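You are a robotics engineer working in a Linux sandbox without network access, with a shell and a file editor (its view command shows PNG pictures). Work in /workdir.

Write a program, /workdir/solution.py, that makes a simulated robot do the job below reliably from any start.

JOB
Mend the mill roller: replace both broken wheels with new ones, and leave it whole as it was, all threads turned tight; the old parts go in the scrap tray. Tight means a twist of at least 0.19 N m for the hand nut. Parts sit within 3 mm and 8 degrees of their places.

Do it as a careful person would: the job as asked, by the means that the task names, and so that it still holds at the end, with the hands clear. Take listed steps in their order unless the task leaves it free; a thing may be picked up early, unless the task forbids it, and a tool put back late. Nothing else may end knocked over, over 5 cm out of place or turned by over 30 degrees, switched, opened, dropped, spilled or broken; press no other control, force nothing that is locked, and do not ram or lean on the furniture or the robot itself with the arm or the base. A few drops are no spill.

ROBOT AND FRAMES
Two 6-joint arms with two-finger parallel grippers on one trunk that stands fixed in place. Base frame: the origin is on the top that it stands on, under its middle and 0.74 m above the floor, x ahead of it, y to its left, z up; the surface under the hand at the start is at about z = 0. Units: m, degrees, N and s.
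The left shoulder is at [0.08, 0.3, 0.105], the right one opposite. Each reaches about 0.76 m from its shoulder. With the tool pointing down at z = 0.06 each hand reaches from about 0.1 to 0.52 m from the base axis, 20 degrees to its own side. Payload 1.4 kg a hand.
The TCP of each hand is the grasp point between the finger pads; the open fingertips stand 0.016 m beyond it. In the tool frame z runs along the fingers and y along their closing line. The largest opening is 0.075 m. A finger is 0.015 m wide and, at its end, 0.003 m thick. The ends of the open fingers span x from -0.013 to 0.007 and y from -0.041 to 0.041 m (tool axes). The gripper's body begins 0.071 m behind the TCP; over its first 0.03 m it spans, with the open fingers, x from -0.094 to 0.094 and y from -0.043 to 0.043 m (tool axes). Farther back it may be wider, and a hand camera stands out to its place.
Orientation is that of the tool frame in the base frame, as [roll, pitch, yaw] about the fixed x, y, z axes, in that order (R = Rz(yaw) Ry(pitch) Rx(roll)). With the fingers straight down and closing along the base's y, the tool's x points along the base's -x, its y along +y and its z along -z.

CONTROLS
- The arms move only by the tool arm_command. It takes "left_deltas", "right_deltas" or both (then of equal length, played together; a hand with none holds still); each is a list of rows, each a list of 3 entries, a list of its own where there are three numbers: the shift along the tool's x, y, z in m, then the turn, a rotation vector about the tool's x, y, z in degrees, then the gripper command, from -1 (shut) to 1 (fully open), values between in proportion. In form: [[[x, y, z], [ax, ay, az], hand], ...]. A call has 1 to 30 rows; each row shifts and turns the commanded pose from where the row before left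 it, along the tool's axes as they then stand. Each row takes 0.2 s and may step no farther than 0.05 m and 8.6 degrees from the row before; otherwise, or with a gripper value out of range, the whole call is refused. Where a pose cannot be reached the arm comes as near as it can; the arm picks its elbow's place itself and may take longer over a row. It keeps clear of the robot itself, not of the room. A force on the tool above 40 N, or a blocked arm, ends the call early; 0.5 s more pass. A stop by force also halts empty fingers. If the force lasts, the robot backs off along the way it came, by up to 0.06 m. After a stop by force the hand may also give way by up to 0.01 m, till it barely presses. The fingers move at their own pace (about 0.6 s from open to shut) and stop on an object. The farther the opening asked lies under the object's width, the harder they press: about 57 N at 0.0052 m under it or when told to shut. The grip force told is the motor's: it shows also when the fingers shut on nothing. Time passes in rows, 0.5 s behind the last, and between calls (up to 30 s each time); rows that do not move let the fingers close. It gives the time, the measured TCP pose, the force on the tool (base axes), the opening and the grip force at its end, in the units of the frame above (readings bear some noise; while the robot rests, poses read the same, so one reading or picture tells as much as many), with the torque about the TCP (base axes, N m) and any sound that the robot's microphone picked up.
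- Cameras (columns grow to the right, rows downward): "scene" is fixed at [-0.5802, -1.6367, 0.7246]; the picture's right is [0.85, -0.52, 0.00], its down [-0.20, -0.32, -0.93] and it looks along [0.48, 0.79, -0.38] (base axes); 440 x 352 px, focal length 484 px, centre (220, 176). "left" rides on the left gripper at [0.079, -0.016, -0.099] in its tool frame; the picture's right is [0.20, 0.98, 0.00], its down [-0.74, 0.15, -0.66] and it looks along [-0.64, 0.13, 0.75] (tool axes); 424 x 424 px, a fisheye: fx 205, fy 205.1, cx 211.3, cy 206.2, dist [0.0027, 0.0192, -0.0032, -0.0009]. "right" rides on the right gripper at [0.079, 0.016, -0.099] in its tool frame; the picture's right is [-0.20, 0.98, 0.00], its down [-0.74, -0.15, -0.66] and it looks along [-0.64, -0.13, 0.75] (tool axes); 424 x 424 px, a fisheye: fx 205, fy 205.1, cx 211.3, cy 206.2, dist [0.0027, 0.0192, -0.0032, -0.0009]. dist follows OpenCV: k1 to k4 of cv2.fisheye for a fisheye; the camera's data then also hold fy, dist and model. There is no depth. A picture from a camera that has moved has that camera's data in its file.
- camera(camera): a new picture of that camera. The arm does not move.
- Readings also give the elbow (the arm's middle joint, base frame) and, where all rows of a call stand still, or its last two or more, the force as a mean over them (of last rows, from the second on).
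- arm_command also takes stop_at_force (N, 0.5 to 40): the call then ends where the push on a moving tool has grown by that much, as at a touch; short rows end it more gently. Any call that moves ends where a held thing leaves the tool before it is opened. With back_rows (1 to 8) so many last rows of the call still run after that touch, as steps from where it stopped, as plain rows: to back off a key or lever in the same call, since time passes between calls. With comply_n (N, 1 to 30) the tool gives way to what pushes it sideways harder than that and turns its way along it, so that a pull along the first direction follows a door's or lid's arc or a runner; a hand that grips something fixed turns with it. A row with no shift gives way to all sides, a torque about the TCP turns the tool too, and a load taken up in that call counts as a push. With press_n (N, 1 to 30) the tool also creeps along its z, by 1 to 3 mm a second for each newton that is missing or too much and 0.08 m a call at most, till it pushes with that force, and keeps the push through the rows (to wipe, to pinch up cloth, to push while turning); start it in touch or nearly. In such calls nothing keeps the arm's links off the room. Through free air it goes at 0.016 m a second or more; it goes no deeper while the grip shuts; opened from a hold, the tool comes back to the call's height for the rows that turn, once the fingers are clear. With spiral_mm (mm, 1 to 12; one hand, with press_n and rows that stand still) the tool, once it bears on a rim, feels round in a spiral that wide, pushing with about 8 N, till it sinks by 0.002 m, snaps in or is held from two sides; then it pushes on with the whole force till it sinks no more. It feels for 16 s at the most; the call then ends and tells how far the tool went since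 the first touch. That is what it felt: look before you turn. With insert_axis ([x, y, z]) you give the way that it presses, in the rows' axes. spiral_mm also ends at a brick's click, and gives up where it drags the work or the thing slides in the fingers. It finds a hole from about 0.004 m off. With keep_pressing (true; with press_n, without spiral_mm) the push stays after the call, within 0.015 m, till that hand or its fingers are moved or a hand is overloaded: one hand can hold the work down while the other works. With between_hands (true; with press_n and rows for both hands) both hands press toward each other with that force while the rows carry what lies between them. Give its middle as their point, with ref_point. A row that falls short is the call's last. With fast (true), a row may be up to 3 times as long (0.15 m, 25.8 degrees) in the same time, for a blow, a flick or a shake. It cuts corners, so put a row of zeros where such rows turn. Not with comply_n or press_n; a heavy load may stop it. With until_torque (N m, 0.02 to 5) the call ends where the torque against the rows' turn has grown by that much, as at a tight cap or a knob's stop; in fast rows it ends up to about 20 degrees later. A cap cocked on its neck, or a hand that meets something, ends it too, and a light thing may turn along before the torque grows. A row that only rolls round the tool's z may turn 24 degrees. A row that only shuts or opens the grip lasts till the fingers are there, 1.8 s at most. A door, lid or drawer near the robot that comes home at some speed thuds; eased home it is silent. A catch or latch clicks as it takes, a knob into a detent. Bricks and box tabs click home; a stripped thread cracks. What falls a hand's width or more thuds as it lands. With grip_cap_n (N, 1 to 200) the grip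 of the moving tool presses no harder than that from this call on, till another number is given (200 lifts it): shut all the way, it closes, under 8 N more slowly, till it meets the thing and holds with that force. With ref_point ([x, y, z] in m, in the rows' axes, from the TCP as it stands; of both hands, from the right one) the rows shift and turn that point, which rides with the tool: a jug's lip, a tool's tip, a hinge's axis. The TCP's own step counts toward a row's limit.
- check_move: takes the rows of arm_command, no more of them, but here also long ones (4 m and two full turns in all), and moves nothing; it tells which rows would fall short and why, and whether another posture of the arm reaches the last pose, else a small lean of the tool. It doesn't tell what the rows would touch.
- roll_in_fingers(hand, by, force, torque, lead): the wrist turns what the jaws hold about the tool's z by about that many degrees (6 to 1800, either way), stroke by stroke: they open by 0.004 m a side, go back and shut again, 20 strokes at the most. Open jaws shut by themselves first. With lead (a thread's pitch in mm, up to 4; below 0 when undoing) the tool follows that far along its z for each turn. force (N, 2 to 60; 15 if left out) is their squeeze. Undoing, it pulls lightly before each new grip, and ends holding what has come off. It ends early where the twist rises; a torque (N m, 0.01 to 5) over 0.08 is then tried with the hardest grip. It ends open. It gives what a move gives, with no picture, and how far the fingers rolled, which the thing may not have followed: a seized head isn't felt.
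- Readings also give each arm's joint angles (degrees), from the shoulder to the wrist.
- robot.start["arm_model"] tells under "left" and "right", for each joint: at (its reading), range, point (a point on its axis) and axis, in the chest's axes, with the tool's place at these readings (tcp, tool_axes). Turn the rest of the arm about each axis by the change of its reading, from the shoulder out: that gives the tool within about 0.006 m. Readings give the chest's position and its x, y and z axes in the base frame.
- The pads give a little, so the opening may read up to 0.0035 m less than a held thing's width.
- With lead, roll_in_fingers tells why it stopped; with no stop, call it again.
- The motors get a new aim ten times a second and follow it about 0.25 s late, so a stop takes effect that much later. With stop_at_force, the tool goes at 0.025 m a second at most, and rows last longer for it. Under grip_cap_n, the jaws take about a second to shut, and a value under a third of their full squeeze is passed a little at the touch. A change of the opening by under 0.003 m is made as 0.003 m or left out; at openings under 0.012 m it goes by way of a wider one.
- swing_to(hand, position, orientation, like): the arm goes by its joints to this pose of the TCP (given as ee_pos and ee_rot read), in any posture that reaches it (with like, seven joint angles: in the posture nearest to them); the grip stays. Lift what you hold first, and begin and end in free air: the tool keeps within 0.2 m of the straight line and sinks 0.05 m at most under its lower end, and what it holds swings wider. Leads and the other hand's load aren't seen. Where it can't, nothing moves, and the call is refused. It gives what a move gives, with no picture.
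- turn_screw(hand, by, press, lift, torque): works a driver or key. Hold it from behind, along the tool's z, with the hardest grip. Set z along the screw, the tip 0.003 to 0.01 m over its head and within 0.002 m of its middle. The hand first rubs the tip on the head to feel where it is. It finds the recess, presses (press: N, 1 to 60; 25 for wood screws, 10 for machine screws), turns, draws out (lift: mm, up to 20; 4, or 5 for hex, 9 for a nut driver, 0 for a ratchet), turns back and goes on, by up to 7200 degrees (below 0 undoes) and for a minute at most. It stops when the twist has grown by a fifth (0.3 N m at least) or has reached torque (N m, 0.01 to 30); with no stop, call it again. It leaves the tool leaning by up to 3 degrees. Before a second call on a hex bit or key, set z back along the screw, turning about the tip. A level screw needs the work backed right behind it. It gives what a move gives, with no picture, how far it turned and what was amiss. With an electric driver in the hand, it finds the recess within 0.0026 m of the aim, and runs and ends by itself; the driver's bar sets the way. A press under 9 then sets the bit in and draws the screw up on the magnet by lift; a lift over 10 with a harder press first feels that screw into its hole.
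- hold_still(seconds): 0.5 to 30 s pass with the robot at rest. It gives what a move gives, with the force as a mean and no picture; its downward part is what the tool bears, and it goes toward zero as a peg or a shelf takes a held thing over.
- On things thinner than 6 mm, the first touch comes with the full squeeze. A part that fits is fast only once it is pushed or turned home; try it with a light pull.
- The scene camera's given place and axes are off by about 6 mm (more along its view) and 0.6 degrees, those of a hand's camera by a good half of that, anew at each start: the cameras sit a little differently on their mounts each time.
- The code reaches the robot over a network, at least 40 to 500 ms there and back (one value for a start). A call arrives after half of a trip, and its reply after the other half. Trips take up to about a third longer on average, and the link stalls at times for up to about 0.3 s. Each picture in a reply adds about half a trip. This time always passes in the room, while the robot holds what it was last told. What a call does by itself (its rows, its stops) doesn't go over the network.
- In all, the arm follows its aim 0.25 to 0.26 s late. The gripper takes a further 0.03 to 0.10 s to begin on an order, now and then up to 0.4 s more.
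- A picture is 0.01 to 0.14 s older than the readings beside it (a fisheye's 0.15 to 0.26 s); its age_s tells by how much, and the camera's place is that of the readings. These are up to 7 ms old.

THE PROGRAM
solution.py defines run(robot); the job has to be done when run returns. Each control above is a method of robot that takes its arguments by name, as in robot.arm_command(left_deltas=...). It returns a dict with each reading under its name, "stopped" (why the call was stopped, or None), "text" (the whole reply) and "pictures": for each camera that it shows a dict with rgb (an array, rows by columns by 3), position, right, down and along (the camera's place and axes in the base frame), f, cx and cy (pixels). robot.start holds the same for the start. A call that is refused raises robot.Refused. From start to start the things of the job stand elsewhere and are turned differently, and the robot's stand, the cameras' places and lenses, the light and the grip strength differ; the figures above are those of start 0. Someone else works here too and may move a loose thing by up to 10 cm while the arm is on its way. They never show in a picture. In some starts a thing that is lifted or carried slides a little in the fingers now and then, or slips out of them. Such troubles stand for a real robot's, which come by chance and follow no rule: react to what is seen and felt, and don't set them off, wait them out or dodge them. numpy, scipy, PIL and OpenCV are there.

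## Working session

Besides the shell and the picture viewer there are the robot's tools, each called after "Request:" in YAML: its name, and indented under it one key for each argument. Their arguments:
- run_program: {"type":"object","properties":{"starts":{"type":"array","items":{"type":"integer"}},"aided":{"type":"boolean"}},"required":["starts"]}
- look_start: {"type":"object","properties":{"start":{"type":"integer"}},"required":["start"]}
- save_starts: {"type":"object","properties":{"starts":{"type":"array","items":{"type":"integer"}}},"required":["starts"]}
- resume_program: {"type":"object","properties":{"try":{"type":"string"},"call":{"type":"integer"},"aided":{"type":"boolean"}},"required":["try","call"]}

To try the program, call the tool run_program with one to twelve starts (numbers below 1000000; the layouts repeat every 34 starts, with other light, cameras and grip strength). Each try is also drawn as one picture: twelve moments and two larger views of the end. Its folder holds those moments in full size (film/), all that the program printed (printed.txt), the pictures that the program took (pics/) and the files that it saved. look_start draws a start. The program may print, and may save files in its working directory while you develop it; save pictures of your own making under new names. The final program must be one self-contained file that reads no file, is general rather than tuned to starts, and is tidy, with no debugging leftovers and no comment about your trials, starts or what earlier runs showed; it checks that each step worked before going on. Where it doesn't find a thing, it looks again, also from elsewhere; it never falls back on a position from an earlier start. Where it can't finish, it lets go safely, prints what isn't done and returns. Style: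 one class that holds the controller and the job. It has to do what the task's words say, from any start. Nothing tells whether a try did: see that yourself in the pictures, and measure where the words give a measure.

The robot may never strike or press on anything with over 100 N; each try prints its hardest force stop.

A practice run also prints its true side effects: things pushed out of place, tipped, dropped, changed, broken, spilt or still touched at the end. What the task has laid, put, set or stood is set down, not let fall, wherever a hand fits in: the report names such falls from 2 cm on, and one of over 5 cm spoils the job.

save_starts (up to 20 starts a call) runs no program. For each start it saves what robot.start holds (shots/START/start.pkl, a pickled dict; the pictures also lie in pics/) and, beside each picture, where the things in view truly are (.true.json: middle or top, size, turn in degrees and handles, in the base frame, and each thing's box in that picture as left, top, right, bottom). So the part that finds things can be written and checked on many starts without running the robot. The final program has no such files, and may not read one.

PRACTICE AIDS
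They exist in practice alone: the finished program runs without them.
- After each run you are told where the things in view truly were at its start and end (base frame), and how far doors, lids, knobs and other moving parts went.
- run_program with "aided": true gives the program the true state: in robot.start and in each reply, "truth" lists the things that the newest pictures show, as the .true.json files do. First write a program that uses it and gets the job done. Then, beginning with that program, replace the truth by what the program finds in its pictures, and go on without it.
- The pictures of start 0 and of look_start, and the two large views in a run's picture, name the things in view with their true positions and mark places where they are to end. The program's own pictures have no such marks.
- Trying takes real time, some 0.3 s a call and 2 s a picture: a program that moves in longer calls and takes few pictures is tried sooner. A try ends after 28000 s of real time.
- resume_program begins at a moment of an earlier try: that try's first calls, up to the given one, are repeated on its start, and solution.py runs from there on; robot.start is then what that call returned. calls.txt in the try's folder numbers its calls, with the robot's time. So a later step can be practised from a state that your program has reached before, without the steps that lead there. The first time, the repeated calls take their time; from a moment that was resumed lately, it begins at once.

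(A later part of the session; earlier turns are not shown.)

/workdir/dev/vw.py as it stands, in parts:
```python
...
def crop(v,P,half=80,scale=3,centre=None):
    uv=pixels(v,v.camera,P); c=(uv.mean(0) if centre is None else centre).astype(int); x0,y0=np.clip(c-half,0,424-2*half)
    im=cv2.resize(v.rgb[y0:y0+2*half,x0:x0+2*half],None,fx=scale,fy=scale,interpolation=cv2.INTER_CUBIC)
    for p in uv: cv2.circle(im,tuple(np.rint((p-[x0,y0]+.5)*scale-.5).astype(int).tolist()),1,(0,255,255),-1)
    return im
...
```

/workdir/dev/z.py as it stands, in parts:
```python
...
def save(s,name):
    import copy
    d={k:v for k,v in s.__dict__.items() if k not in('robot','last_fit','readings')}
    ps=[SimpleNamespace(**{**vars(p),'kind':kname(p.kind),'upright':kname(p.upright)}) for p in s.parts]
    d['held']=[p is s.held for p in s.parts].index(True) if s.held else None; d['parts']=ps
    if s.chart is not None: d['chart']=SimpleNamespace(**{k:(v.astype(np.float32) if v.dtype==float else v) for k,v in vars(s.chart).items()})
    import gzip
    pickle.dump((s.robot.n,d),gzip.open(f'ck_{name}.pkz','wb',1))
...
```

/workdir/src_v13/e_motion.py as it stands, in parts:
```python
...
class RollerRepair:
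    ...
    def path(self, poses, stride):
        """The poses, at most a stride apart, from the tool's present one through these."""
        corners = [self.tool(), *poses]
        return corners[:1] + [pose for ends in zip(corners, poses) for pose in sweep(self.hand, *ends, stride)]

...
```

View /workdir/runs/085_start102002/film.png

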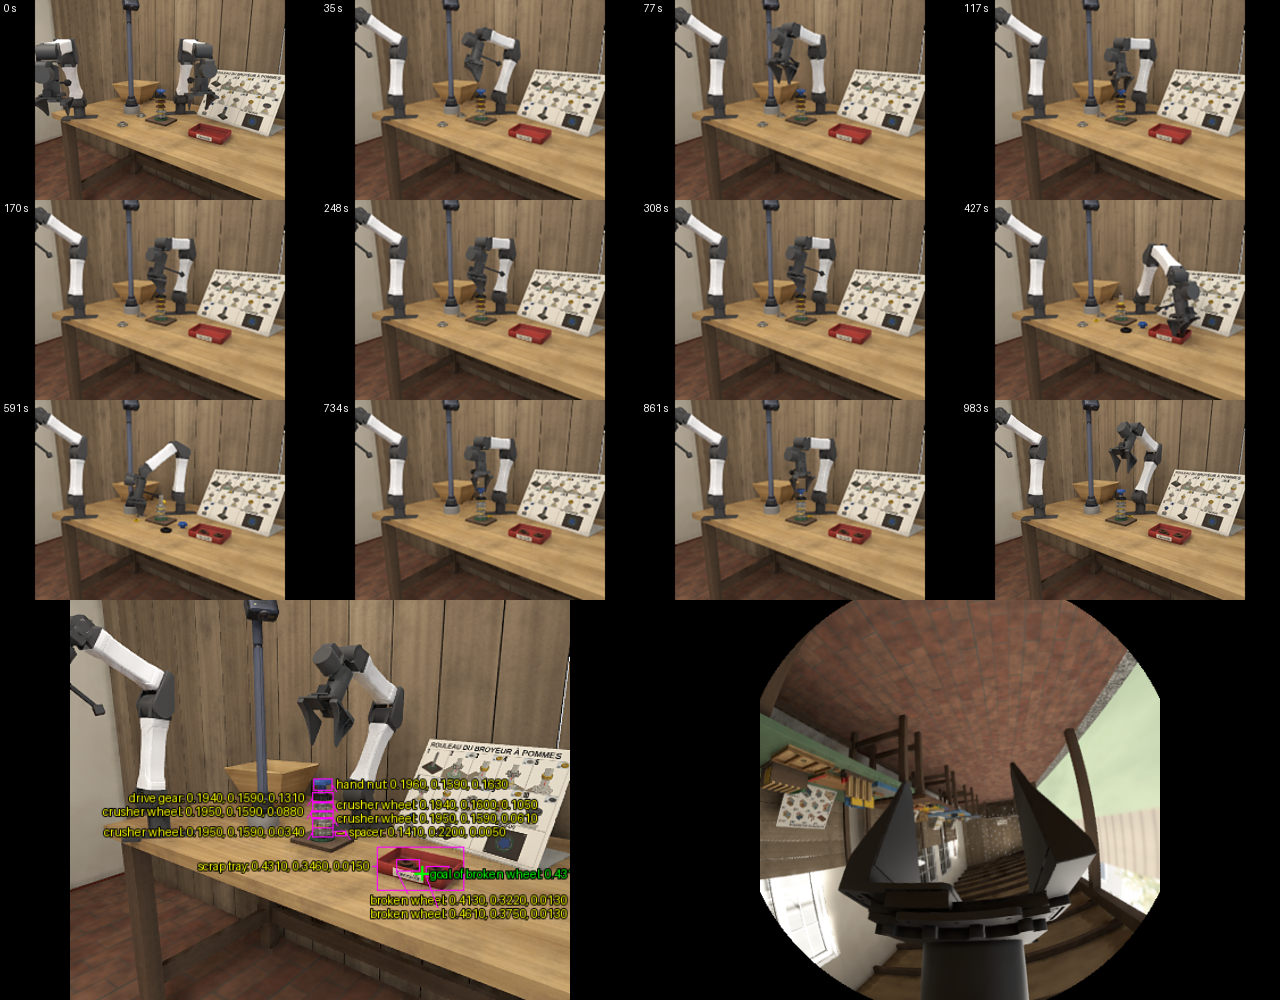

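```bash
cd /workdir && cat src/e_motion.py src/f_seeing.py
```

```text
# ---------------------------------------------------------------- the controller and the job

LIFT = 0.06
NEAREST = 0.125
SURVEYS = ((0.16, 0), (0.24, 15), (0.13, -15), (0.2, 0))
HOVER = STUD_TOP + 0.012
ENTRY = SHAFT_TOP + 0.004
REGRASP = 30
GRIP_FORCE = 40
NUT_FORCE = 30
PIVOT_FORCE = 6
ROLL_OVER = np.array([-0.035, 0, -0.02])
NUT_OPENING = 0.062
STROKES = 150
KNOCKS = 4
TIGHT = 0.45


class RollerRepair:
    """Does the job with one arm (self.hand), which it drives in true poses.

    A step that went wrong but can be tried again raises InterruptedError, one that can't RuntimeError.
    """

    def __init__(self, robot):
        self.robot = robot
        self.readings = robot.start
        self.arms = {}
        for self.hand in HANDS:
            mount = compose(invert(self.reading()), camera_pose(robot.start["pictures"][self.hand]))
            self.arms[self.hand] = SimpleNamespace(gap=FULL_GAP, mount=mount, error=0 * ERROR_SPREAD)
        self.roller = self.tray = self.hopper = self.chart = self.wood = self.held = None
        self.parts = [new_part(kind, seat) for kind, seat in PILE]
        self.parts += [new_part(NEW_WHEEL, seat) for kind, seat in reversed(PILE) if kind is OLD_WHEEL]
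        self.barred, self.mirages, self.knocks = [], [], 0

    # ------------------------------------------------------------ motion

    @property
    def arm(self):
        return self.arms[self.hand]

    def read(self, name):
        return np.array(self.readings[f"{self.hand}_{name}"])

    def reading(self):
        return self.read("ee_pos"), Rotation.from_euler("xyz", self.read("ee_rot"), degrees=True).as_matrix()

    def tool(self):
        """The tool's true pose, as far as the calibration knows it."""
        return true_tool(self.hand, joint_angles(self.hand, self.reading()), self.arm.error)

    def motor_pose(self, pose):
        """What the readings show when the tool truly has this pose."""
        return arm_chain(self.hand, motor_angles(self.hand, pose, self.arm.error))[3]

    def rows(self, steps):
        grip = float(np.clip(2 * self.arm.gap / FULL_GAP - 1, -1, 1))
        return [[list(map(float, shift)), list(map(float, spin)), grip] for shift, spin in steps]

    def send(self, steps, **options):
        """Plays (shift, turn) steps with the present opening; tells why they were stopped, if so."""
        rows = self.rows(steps)
        for first in range(0, len(rows), 30):
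            self.readings = self.robot.arm_command(**{f"{self.hand}_deltas": rows[first:first + 30]}, **options)
            stopped = self.readings["stopped"]
            if self.held and ("left the tool" in (stopped or "") or self.read("finger_gap") < 0.024):
                self.lose(self.held, "slipped out of the fingers")
            if stopped:
                return stopped
        return None

    def lose(self, part, how):
        """Notes that a part is not where it was thought to be, so that it will be looked for."""
        place = compose(self.tool(), part.hold)[0] if part is self.held else part.pose[0]
        if not part.exact:
            self.mirages.append(place)
        self.held, part.pose, part.last_place = None, None, place * [1, 1, 0]
        part.kind = part.upright if part.kind.tilt else part.kind
        raise InterruptedError(f"the {part.kind.name} {how}")

    def path(self, poses, stride):
        """The poses, at most a stride apart, from the tool's present one through these."""
        corners = [self.tool(), *poses]
        return corners[:1] + [pose for ends in zip(corners, poses) for pose in sweep(self.hand, *ends, stride)]

    def steps(self, poses, stride=0.03):
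        path = [self.reading()] + [self.motor_pose(pose) for pose in self.path(poses, stride)[1:]]
        moves = [compose(invert(before), after) for before, after in zip(path, path[1:])]
        return [(shift, turn_vector(spin)) for shift, spin in moves]

    def move(self, *poses, stride=0.03, rest=0):
        """Moves through the poses, then stands still for rest rows; backs out if something holds the arm."""
        path = self.path(poses, stride)
        stopped = self.send(self.steps(poses, stride) + [STILL] * rest)
        out_of_reach = any("out of reach" in key for key in self.readings)
        if stopped or apart(self.tool(), poses[-1])[0] > (0.008 if out_of_reach else 0.025):
            self.barred.append(poses[-1])
            self.knocks += bool(stopped)
            if stopped or not out_of_reach:
                passed = path[:max(1, np.argmin([apart(self.tool(), pose)[0] for pose in path]))]
                self.send(self.steps(passed[:-7:-1], stride))
            if stopped and self.knocks >= KNOCKS:
                raise RuntimeError("the arm keeps meeting something")
            raise InterruptedError(stopped or "the arm does not get to a pose")

    def rise(self, pose, height, **options):
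        """Goes straight up from a pose; on the last stretch the hand leans outward if its joints need that."""
        upright = [shifted(pose, (height - HOVER + ENTRY) * UP)] if height > HOVER - ENTRY else []
        self.move(*upright, self.eased(shifted(pose, height * UP)), **options)

    def settle(self, pose, tolerance=0.5 * MM, tries=3):
        """Takes out what friction and sag leave between the tool and the pose, unless something is in the way."""
        for _ in range(tries):
            distance, angle = apart(self.tool(), pose)
            if distance < tolerance and angle < tolerance / MM or np.linalg.norm(self.read("force")) > 16:
                break
            self.move(pose, rest=1)

    def press(self, force, rows=8, poses=(), **options):
        """Creeps straight down until the tool bears on something with this force, also on its way through poses."""
        way = compose(invert(self.reading()), self.motor_pose(shifted(self.tool(), -0.02 * UP)))[0]
        axis = (way / np.linalg.norm(way)).tolist()
        self.send(self.steps(poses) + [STILL] * rows, press_n=force, insert_axis=axis, **options)

    def fingers(self, gap, force=200):
        self.arm.gap = min(gap, FULL_GAP)
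        self.send([STILL] * 2, grip_cap_n=force)
        return float(self.read("finger_gap"))

    def eased(self, pose):
        """The pose, leaning outward by as little more as the arm's joints allow."""
        outward = about_z(azimuth(self.hand, pose[0]))
        poses = [(pose[0], outward @ about_y(-lean) @ outward.T @ pose[1]) for lean in range(0, 50, 2)]
        return max(poses, key=lambda leaning: min(4, joint_margin(motor_angles(self.hand, leaning, self.arm.error))))

    def perch(self, direction, radius, height, roll=0, lean=15):
        """A pose in the air, given round the arm's foot."""
        return self.eased((FOOT[self.hand] + about_z(direction) @ [radius, 0, height],
                           about_z(direction) @ about_y(-lean) @ about_z(roll) @ POINT_DOWN))

    # ------------------------------------------------------------ keeping clear

    def flat_blocks(self):
        return POLE + [block(self.roller, 0.003, PLATE[2], PLATE[:2]),
                       *(block(level_pose(FOOT[hand]), 0.012, 0.005, (0.036, 0.1)) for hand in HANDS)]

    def blocks(self, spare=()):
        """The known obstacles, without the parts or the roller that are to be touched."""
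        def counts(thing):
            return not any(thing is other for other in spare)

        blocks = self.flat_blocks()
        blocks += [block(level_pose(FOOT[hand]), *(0.052, 0.145) if hand == self.hand else (0.08, 1.0))
                   for hand in HANDS]
        if counts(self.roller):
            blocks += [block(self.roller, *size) for size in BARE_ROLLER]
        if self.tray is not None:
            blocks += tray_walls(self.tray)
        if self.hopper is not None:
            blocks += [block(self.hopper, 0.01, HOPPER[1], [HOPPER[0] - 0.015] * 2)]
        return blocks + [block(part.pose, part.kind.radius, part.pose[0][2] + part.kind.height) for part in self.parts
                         if part.pose is not None and part is not self.held and counts(part)
                         and (counts(self.roller) or not self.is_mounted(part))]

    def is_mounted(self, part):
        return (part is not self.held and part.pose is not None
                and np.linalg.norm((part.pose[0] - self.roller[0])[:2]) < 0.008)

    def is_seated(self, part):
        return self.is_mounted(part) and part.pose[0][2] < part.seat + 0.004

    def risk(self, pose, blocks, gap=None, berth=0.025):
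        """Grows as the arm comes near its joint limits, itself, known obstacles or big unknown things."""
        q = motor_angles(self.hand, pose, self.arm.error)
        margin = joint_margin(q)
        if margin < 1:
            return math.inf
        gap = self.read("finger_gap") if gap is None else gap
        finger = FINGER_SPHERES + [0, gap / 2, 0, 0]
        spheres = [[*self.arm.mount[0], CAMERA_RADIUS], *BODY_SPHERES, *finger, *finger * [1, -1, 1, 1]]
        if self.held:
            points = ring(self.held.kind.radius - 0.004, 8)[0] + 0.004 * UP
            spheres += [[*self.held.hold[0] + self.held.hold[1] @ point, 0.004] for point in points]
        spheres, links = np.array(spheres), link_points(self.hand, q)
        points = np.concatenate([pose[0] + spheres[:, :3] @ pose[1].T, links])
        radii = np.r_[spheres[:, 3], [LINK_RADIUS] * len(links)]
        over_table = (points[:, 2] - radii)[:1 + len(BODY_SPHERES)].min()
        known = min((block_distances(points, blocks) - radii).min(), over_table)
        unknown = (chart_value(self.chart, self.chart.open, points) - radii
                   - np.interp(points[:, 2] - radii / 2, *OVERHANG)).min()
        own = own_clearance(self.hand, q, gap)
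        barred = any(distance < 0.02 and angle < 12 for distance, angle in map(partial(apart, pose), self.barred))
        return (max(0, 8 - margin) ** 2 / 16 + (max(0, berth - known) / 0.01) ** 2 + max(0, 5 - known / MM) ** 2
                + max(0, 1 - unknown / 0.02) ** 2 + 4 * max(0, -4 - unknown / 0.01) ** 2
                + 2 * max(0, 2.5 - own / 0.01) ** 2 + 50 * barred + 1000 * (known < 0 or own < 0.003))

    def paced(self, poses, blocks):
        """The way through these poses, in short steps where there is little room: a fast arm strays from it."""
        path = self.path(poses, 0.03)
        strides = [0.01 if self.risk(pose, blocks) > 2 else 0.03 for pose in path]
        return [pose for k in range(1, len(path))
                for pose in sweep(self.hand, path[k - 1], path[k], min(strides[k - 1:k + 2]))]

    def travel(self, goal, rest=2):
        """Goes to the goal by the quickest of the safe ways over a few poses above its ends and its middle."""
        nodes, blocks = [self.tool(), goal], self.blocks()
        for pose in nodes[:2]:
            direction, radius = azimuth(self.hand, pose[0]), np.linalg.norm((pose[0] - FOOT[self.hand])[:2])
            nodes += [shifted(pose, rise * UP) for rise in (0.05, 0.215 - pose[0][2]) if rise > 0.02]
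            nodes += [self.perch(direction, reach, height)
                      for reach in (0.17, 0.3, min(radius, 0.42)) for height in (0.13, 0.235)]
        direct = self.path([goal], 0.01)
        halfway = direct[len(direct) // 2]
        nodes += [self.eased(shifted(halfway, (height - halfway[0][2]) * UP)) for height in (0.13, 0.215)]
        nodes = nodes[:2] + [pose for pose in nodes[2:] if self.risk(pose, blocks) < 1000]

        def least(a, b):
            distance, angle = apart(nodes[a], nodes[b])
            return max(distance / 0.03, angle / 7.5)

        queue, done = [(0.0, 0.0, True, [0])], set()
        while queue:
            _, cost, checked, path = heapq.heappop(queue)
            if path[-1] in done:
                continue
            if not checked:
                poses = sweep(self.hand, nodes[path[-2]], nodes[path[-1]], 0.02)
                cost += sum(0.67 + 2 * self.risk(pose, blocks, berth=0.04) for pose in poses) + 0.5
                cost += sum(2 * edge_risk(pose[0]) for pose in poses if self.held)
                if cost < math.inf:
                    heapq.heappush(queue, (cost + least(path[-1], 1), cost, True, path))
            elif path[-1] == 1:
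                return self.move(*self.paced([nodes[index] for index in path[1:]], blocks), rest=rest)
            else:
                done.add(path[-1])
                for index in set(range(len(nodes))) - done:
                    bound = cost + least(path[-1], index) + least(index, 1)
                    heapq.heappush(queue, (bound, cost, False, path + [index]))
        raise InterruptedError("no way leads to a pose")

    def strain(self, pose, blocks, gap, lift):
        """How bad a place to work at this is, with the way up from it."""
        roll = wrap(heading_of(pose) - azimuth(self.hand, pose[0]))
        if abs(roll) > 115:
            return math.inf
        risks = [self.risk(shifted(pose, rise * UP), blocks, gap) for rise in (0, lift / 2, lift)]
        return (roll / 40) ** 2 + risks[0] + max(risks[1:])

    # ------------------------------------------------------------ seeing

    def look(self):
        picture = self.robot.camera(camera=self.hand)["pictures"][self.hand]
        q = joint_angles(self.hand, compose(camera_pose(picture), invert(self.arm.mount)))
        view = SimpleNamespace(hand=self.hand, q=q, mount=self.arm.mount, gap=float(self.read("finger_gap")),
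                               rgb=np.asarray(picture["rgb"], np.uint8), dist=np.array(picture["dist"]),
                               centre=np.array([picture["cx"], picture["cy"]]),
                               focal=np.array([picture["f"], picture["fy"]]))
        view.camera, view.usable = true_camera(view, self.arm.error), open_mask(view, self.arm.error)
        return view

    def look_from(self, pose):
        self.move(pose, rest=2)
        return self.look()

    def note(self, view):
        """Enters a picture in the chart, except where the roller, the robot or a held part hides the table."""
        hiders = [(self.roller[0], 0.034, 0, ROLLER_TOP), (np.zeros(2), 0.055, 0, 0.11),
                  (np.array([-0.03, 0]), 0.05, 0, 0.3),
                  *((FOOT[hand], 0.055, 0, 0.16 if hand == self.hand else 0.3) for hand in HANDS)]
        if self.held:
            foot, kind = compose(self.tool(), self.held.hold)[0], self.held.kind
            hiders.append((foot, kind.radius + 0.004, foot[2] - 0.003, foot[2] + kind.height + 0.003))
        note_view(self.chart, view, self.wood, hiders)
        update_distances(self.chart, self.covered(self.flat_blocks()))
        return view

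    def covered(self, blocks):
        return block_distances(self.chart.cells.reshape(-1, 3), blocks).reshape(self.chart.seen.shape) < 0

    def raise_arms(self):
        """Straight up first and with shut fingers: a hand may start close beside something tall."""
        for self.hand in HANDS:
            position = self.tool()[0]
            direction, radius = azimuth(self.hand, position), np.linalg.norm((position - FOOT[self.hand])[:2])
            self.fingers(0.015)
            self.move(*(self.perch(direction, radius, height, lean=0) for height in (0.18, 0.24, 0.3)), rest=1)
            self.move(self.perch(direction, 0.18, 0.3))
            self.fingers(FULL_GAP)
        return True

    def stow(self):
        self.move(self.perch(azimuth(self.hand, self.tool()[0]), 0.2, 0.32),
                  self.perch(-45 * INWARD[self.hand], 0.28, 0.32))

    def find_roller(self):
        """Looks round with both hands for the hand nut, and calibrates the nearer arm above it."""
        for direction, radius, height in ((30, 0.17, 0.245), (65, 0.14, 0.245), (0, 0.14, 0.245), (100, 0.18, 0.245),
                                          (45, 0.28, 0.26), (-45, 0.2, 0.3)):
            for hand in HANDS[::-1]:
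                self.hand = hand
                view = self.look_from(self.perch(direction * INWARD[hand], radius, height))
                for place, _ in seated_nuts(view, self.arm.error):
                    working, self.hand = sorted(HANDS, key=lambda side: np.linalg.norm(place - FOOT[side]))
                    if np.linalg.norm((place - FOOT[working])[:2]) < 0.42:
                        self.stow()
                        self.hand = working
                        if self.calibrate(place):
                            return True
        raise RuntimeError("the roller was not found")

    def calibrate(self, place):
        direction, radius = azimuth(self.hand, place), np.linalg.norm((place - FOOT[self.hand])[:2])
        self.move(self.perch(direction, max(radius, 0.14), 0.245))
        views = [self.look_from(self.perch(direction + aside, max(radius + farther, NEAREST), height, roll, lean))
                 for aside, farther, height, roll, lean in (
                     (0, 0, 0.225, 0, 17), (0, 0, 0.225, 45, 19), (0, 0, 0.225, 70, 22), (0, 0.03, 0.225, 0, 15),
                     (0, 0, 0.225, -45, 19), (0, 0, 0.225, -70, 22), (-25, -0.06, 0.225, 0, 27),
                     (0, -0.05, 0.25, 0, 35), (25, -0.06, 0.225, 0, 27))]
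        found = calibration([views[index] for index in (0, 1, 4, 3, 2, 5, 6, 7, 8)])
        if found is None:
            return False
        self.arm.error, self.roller, nut = found
        for part in self.parts[:len(PILE)]:
            part.pose = nut if part.kind is HAND_NUT else levelled(self.roller, part.seat)
        self.wood, self.chart = wood_colour(views, self.arm.error), new_chart(FOOT[self.hand])
        for view in views:
            view.camera, view.usable = true_camera(view, self.arm.error), open_mask(view, self.arm.error)
            self.note(view)
        return True

    def survey(self, radius, offset):
        """Looks over the table within reach, from the robot's middle outward, and then behind the roller."""
        directions = [INWARD[self.hand] * (angle + offset) for angle in (110, 75, 40, 5, -30, -65)]
        views = [view for view in (self.look_over(direction, radius) for direction in directions) if view]
        if views and self.hopper is None:
            self.hopper = hopper_pose(views, self.wood, FOOT[self.hand])
        self.look_over(azimuth(self.hand, self.roller[0]), np.linalg.norm(self.roller[0] - FOOT[self.hand]) + 0.13)

    def look_over(self, direction, radius):
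        """Charts the table from so far out, or from nearer in if something big stands there; None without room."""
        for reach in (*np.arange(radius, NEAREST, -0.02), NEAREST):
            pose = self.perch(direction, reach, 0.235)
            if chart_value(self.chart, self.chart.open, pose[0]) > 0.04:
                break
        if self.risk(pose, self.blocks()) >= 8:
            return None
        self.travel(pose)
        view = self.note(self.look())
        self.tray = tray_pose(self.chart) or self.tray
        return view

    def sightings(self, part, ignored=()):
        """Places before and beside the arm that look like this part and that no other part accounts for."""
        others = [other.pose[0] for other in self.parts if other.kind.colour is part.kind.colour
                  and other.pose is not None and other is not part and other is not self.held]
        return [place for place in patches(self.chart, part.kind, self.covered(self.flat_blocks()))
                if np.linalg.norm(place - FOOT[self.hand]) < 0.62
                and -85 < INWARD[self.hand] * azimuth(self.hand, place) < 140
                and all(np.linalg.norm((place - other)[:2]) > 0.035 for other in [*others, *ignored])]

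    def find(self, part):
        """Finds where a part lies, unless that is known: near its last place, else by looking round."""
        if part.pose is not None:
            return
        self.fingers(FULL_GAP)
        last = part.last_place
        if last is not None:
            if np.linalg.norm(last - self.roller[0]) < 0.16:
                part.pose, part.exact = self.seen_on_shaft(part), True
                if part.pose is not None:
                    return
            self.look_over(azimuth(self.hand, last), np.clip(np.linalg.norm(last - FOOT[self.hand]) - 0.08, 0.16, 0.36))
        for attempt, survey in enumerate((*SURVEYS, None)):
            places = self.sightings(part, self.mirages if attempt < 2 else ())
            near = [place for place in places if last is None or np.linalg.norm(place - last) < 0.15]
            if near or places and attempt > 0:
                part.pose, part.exact = level_pose((near or places)[0], 0, PLATE[2]), False
                part.kind = FALLEN_WHEEL if part.kind is OLD_WHEEL else part.kind
                return
            if survey:
                self.survey(*survey)
        raise RuntimeError(f"a {part.kind.name} was not found")

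    def examine(self, view, outline, poses, shifts, swing, spread, alike=(0,)):
        """The exact pose of a part that lies within these shifts and this swing of one of the poses, or None."""
        fit = best_fit(view, outline, poses, shifts, swing, spread, alike)
        return fit.pose if fit.share > 0.5 and fit.good > 20 else None

    def locate(self, view, kind, poses, span, swing, spread=(3, 3, 3, 1, 1, 3)):
        """The exact pose of a part that lies near one of these poses, or None."""
        shifts = grid(around(span, 1.2 * MM), around(span, 1.2 * MM), [0])
        return self.examine(view, kind.outline, poses, shifts, swing, spread, alike_turns(kind))

    def locate_anew(self, view, part):
        """The exact pose of a loose part whose place is known only roughly, or None; it may have fallen over."""
        places = [place for place in self.sightings(part) if np.linalg.norm(place - part.pose[0]) < 0.04]
        pose = level_pose((places or part.pose)[0])
        if part.kind.colour is is_blue:
            part.kind, pose = nut_posture(view, resting_poses(part.kind, pose, self.roller))
        elif part.upright.upturned and part.last_place is not None:
            part.kind, pose = disc_posture(view, part.upright, resting_poses(part.kind, pose, self.roller))
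        poses = resting_poses(part.kind, levelled(pose, 0.0), self.roller)
        return self.locate(view, part.kind, poses, 0.015, 6 if part.kind.tilt else part.kind.period / 2)

    def seen_hold(self, part):
        """How a picture shows the part to sit in the fingers, where it may have slid along the pads, or None."""
        shifts = grid(around(7 * MM, 1.2 * MM), [0], around(7 * MM, 1.2 * MM)) @ part.hold[1]
        poses = [shifted(compose(self.tool(), part.hold), -drop * UP) for drop in (0, 0.45 * part.kind.height)]
        pose = self.examine(self.look(), part.kind.close_outline, poses, shifts, 6, (2, 2, 2, 2, 2, 3))
        return pose and compose(invert(self.tool()), pose)

    def seen_on_shaft(self, part):
        """The pose in which the part is seen on the shaft, on its seat or caught higher up, or None."""
        radius = np.linalg.norm(self.roller[0] - FOOT[self.hand])
        self.travel(self.perch(azimuth(self.hand, self.roller[0]), radius, 0.21))
        view, kind, seat = self.look(), part.kind, levelled(self.roller, part.seat)
        shifts = MM * grid(around(3, 1.5), around(3, 1.5), np.arange(0, (STUD_TOP - part.seat) / MM + 1, 2))
        fit = best_fit(view, kind.close_outline, [seat], shifts, kind.period / 2, (2, 2, 2, 2, 2, 3), alike_turns(kind))
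        off_seat = kind is HAND_NUT or fit.pose[0][2] > part.seat + 0.011
        if off_seat and fit.share > 0.45 and shows_on_shaft(view, self.wood, kind, fit.pose):
            return levelled(fit.pose)
        return seat if kind is not HAND_NUT and shows_on_shaft(view, self.wood, kind, seat) else None
```

```bash
cd /workdir && ls runs/085_start102002 runs/085_start102002/pics | head -30; ls runs/085_start102002/pics | wc -l; sed -n 300,420p runs/085_start102002/calls.txt | cut -c1-150; cat /tmp/mont.py /tmp/p2c.py; cat mk.sh
```

```text
runs/085_start102002:
calls.txt
film
film.png
pics
printed.txt
solution.py

runs/085_start102002/pics:
000_left.json
000_left.png
000_right.json
000_right.png
000_scene.json
000_scene.png
013_right.json
013_right.png
015_left.json
015_left.png
020_left.json
020_left.png
022_left.json
022_left.png
025_left.json
025_left.png
027_left.json
027_left.png
030_left.json
030_left.png
032_left.json
180
300 526.0 s arm_command
301 527.0 s arm_command
302 531.1 s arm_command
303 531.2 s camera
304 533.5 s arm_command
305 533.6 s camera
306 535.2 s arm_command
307 536.2 s arm_command
308 537.2 s arm_command
309 538.8 s arm_command
310 540.8 s arm_command
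311 544.9 s arm_command
312 545.0 s camera
313 546.4 s arm_command
314 546.5 s camera
315 547.7 s arm_command
316 548.9 s arm_command
317 549.9 s arm_command
318 550.9 s arm_command
319 553.5 s arm_command
320 557.3 s arm_command
321 558.5 s arm_command
322 560.8 s arm_command
323 562.2 s arm_command
324 563.5 s arm_command
325 563.6 s camera
326 565.2 s arm_command
327 565.3 s camera
328 566.5 s arm_command
329 567.5 s arm_command
330 568.5 s arm_command
331 569.7 s arm_command
332 570.7 s arm_command
333 573.3 s arm_command
334 575.7 s arm_command
335 577.5 s arm_command
336 578.7 s arm_command
337 580.1 s arm_command
338 581.1 s arm_command
339 584.9 s arm_command
340 585.0 s camera
341 586.6 s arm_command
342 589.1 s arm_command
343 589.2 s camera
344 590.8 s arm_command
345 591.8 s arm_command
346 592.8 s arm_command
347 593.8 s arm_command
348 595.0 s arm_command
349 596.6 s arm_command
350 598.0 s arm_command
351 600.0 s arm_command
352 604.9 s arm_command
353 605.0 s camera
354 606.5 s arm_command
355 606.6 s camera
356 607.8 s arm_command
357 609.0 s arm_command
358 610.0 s arm_command
359 611.0 s arm_command
360 613.6 s arm_command
361 615.6 s arm_command
362 617.8 s arm_command
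363 619.0 s arm_command
364 620.6 s arm_command
365 621.6 s arm_command
366 626.1 s arm_command
367 626.2 s camera
368 628.7 s arm_command
369 628.8 s camera
370 630.4 s arm_command
371 631.4 s arm_command
372 632.4 s arm_command
373 633.4 s arm_command
374 635.0 s arm_command
375 637.1 s arm_command
376 640.8 s arm_command
377 640.9 s camera
378 642.2 s arm_command
379 643.2 s arm_command
380 644.2 s arm_command
381 645.4 s arm_command
382 646.4 s arm_command
383 647.4 s arm_command
384 650.0 s arm_command
385 651.4 s arm_command
386 653.6 s arm_command
387 654.8 s arm_command
388 656.0 s arm_command
389 657.3 s arm_command
390 661.4 s arm_command
391 661.5 s camera
392 663.8 s arm_command
393 663.9 s camera
394 665.5 s arm_command
395 666.5 s arm_command
396 667.5 s arm_command
397 668.6 s arm_command
398 670.2 s arm_command
399 672.2 s arm_command
400 675.9 s arm_command
401 675.9 s camera
402 677.1 s arm_command
403 678.3 s arm_command
404 679.3 s arm_command
405 680.3 s arm_command
406 682.9 s arm_command
407 685.1 s arm_command
408 686.4 s arm_command
409 687.4 s arm_command
410 688.4 s arm_command
411 692.2 s arm_command
412 692.3 s camera
413 694.4 s arm_command
414 694.5 s camera
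415 696.0 s arm_command
416 697.0 s arm_command
417 698.0 s arm_command
418 699.0 s arm_command
419 700.6 s arm_command
420 702.6 s arm_command
import sys,glob,os
from PIL import Image, ImageDraw
d=sys.argv[1]; a,b=int(sys.argv[2]),int(sys.argv[3]); s=int(sys.argv[4]) if len(sys.argv)>4 else 212
fs=sorted([f for f in glob.glob(d+'/pics/*.png') if a<=int(os.path.basename(f).split('_')[0])<=b], key=lambda f:int(os.path.basename(f).split('_')[0]))
cols=min(len(fs),1696//s); rows=(len(fs)+cols-1)//cols
im=Image.new('RGB',(cols*s,rows*s))
for i,f in enumerate(fs):
    t=Image.open(f).convert('RGB').resize((s,s)); ImageDraw.Draw(t).text((3,3),os.path.basename(f)[:-4],fill=(255,255,0))
    im.paste(t,(i%cols*s,i//cols*s))
im.save('pics/m.png'); print(len(fs))
import sys,glob,os
run=sys.argv[1]
ns=sorted(int(os.path.basename(f).split('_')[0]) for f in glob.glob(run+'/pics/*.png'))[3:]
cs=[int(l.split()[0]) for l in open(run+'/calls.txt') if 'camera' in l]
print(len(ns),len(cs),[(a,dict(zip(ns,cs))[int(a)]) for a in sys.argv[2:]])
#!/bin/bash
cd /workdir; cat src/*.py dev/harness.py "$@" > solution.py; python3 -m py_compile solution.py
```

```bash
cd /workdir && python3 - <<'E'
import glob,os
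run='runs/085_start102002'
ns=sorted(int(os.path.basename(f).split('_')[0]) for f in glob.glob(run+'/pics/*.png'))[3:]
cs=[int(l.split()[0]) for l in open(run+'/calls.txt') if 'camera' in l]
print([(c,n) for n,c in zip(ns,cs) if 295<c<430])
E
```

```text
[(303, 347), (305, 349), (312, 356), (314, 358), (325, 370), (327, 372), (340, 385), (343, 388), (353, 399), (355, 401), (367, 414), (369, 416), (377, 424), (391, 439), (393, 441), (401, 449), (412, 460), (414, 462), (422, 471)]
```

```bash
cd /workdir && python3 /tmp/mont.py runs/085_start102002 385 449 424
```

```text
10
```

View /workdir/pics/m.png

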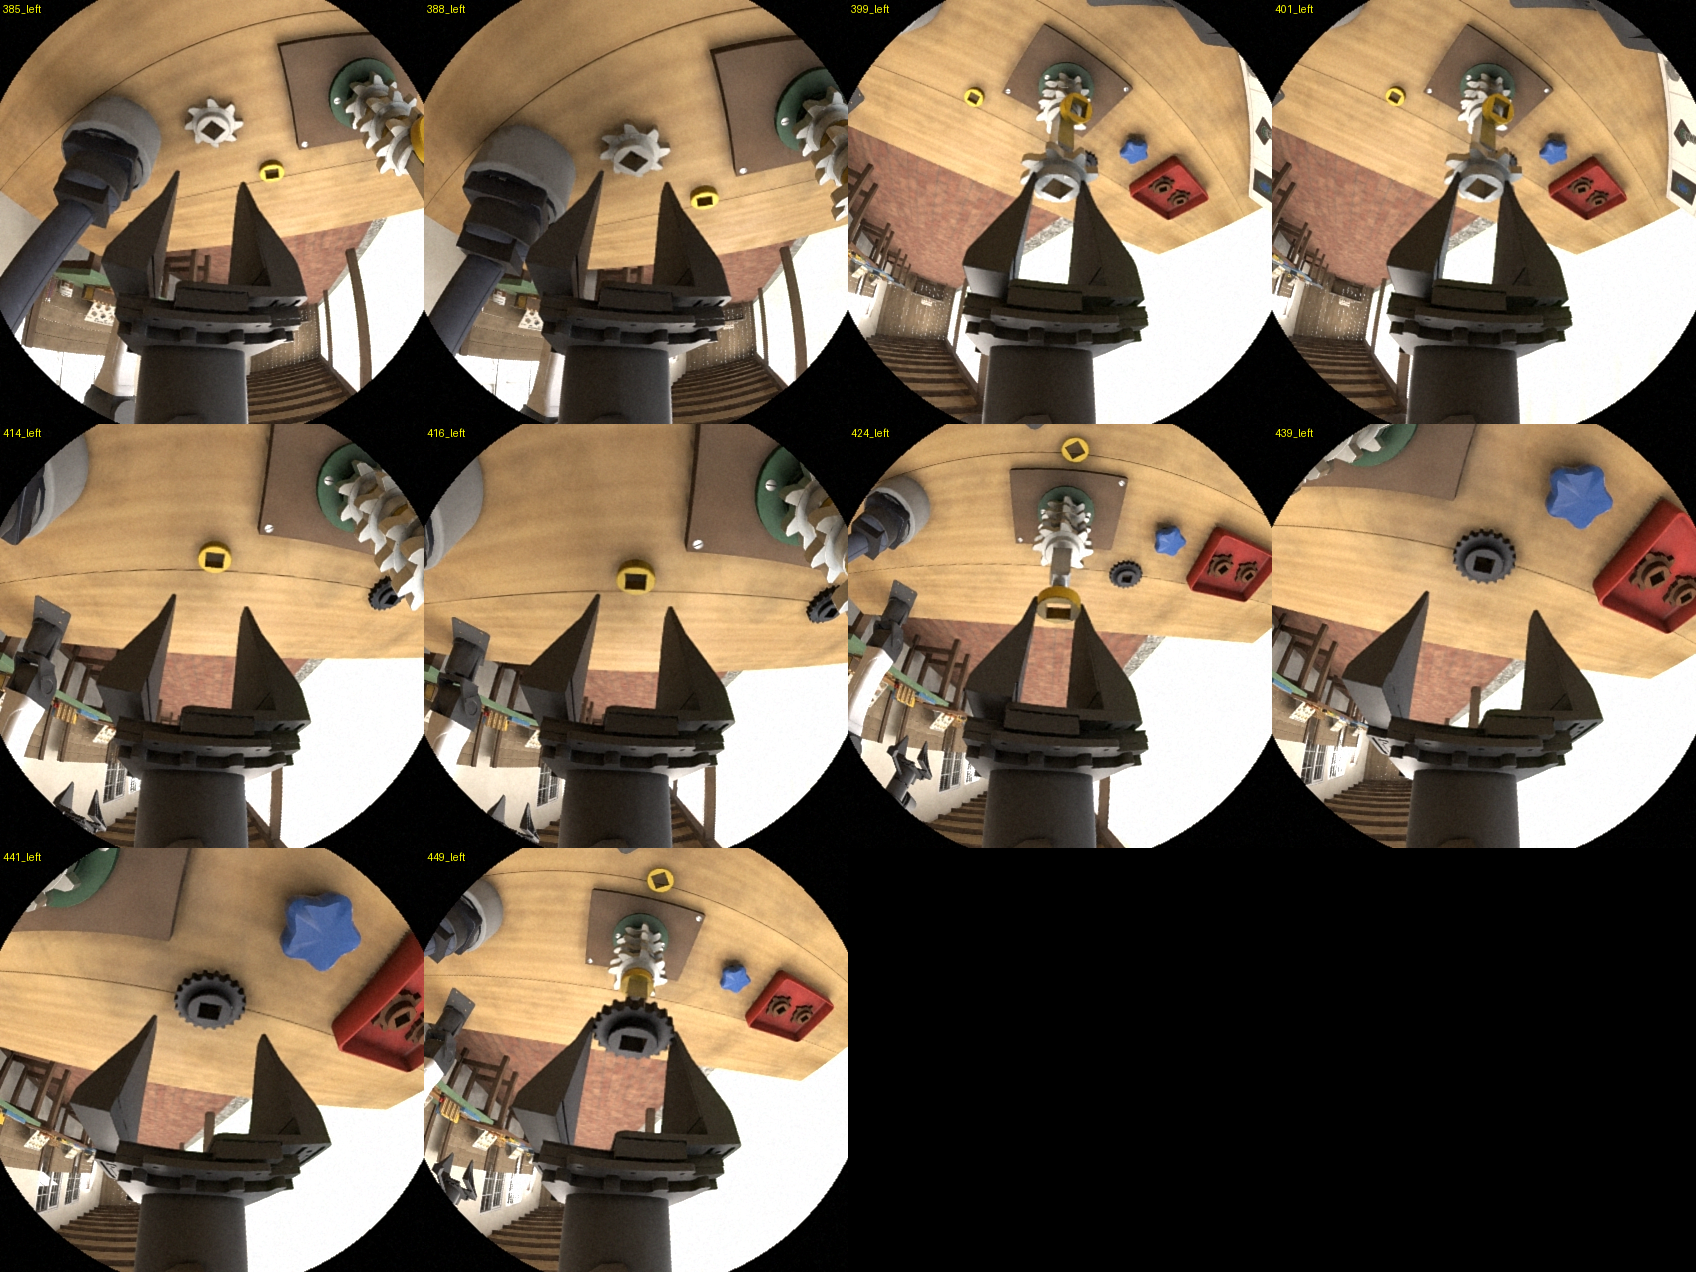

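```bash
cd /workdir && python3 - <<'E'
from PIL import Image
r='runs/085_start102002/pics/'
im=Image.new('RGB',(1600,1000))
for i,(n,box) in enumerate([(356,(132,60,292,220)),(358,(132,60,292,220)),(370,(132,70,292,230)),(372,(132,70,292,230)),(399,(142,50,302,210)),(385,(264,40,424,200))]):
    im.paste(Image.open(r+f'{n}_left.png').convert('RGB').crop(box).resize((500,500),Image.BICUBIC),(i%3*520,i//3*500))
im.save('pics/m.png')
E
```

```text
(no output)
```

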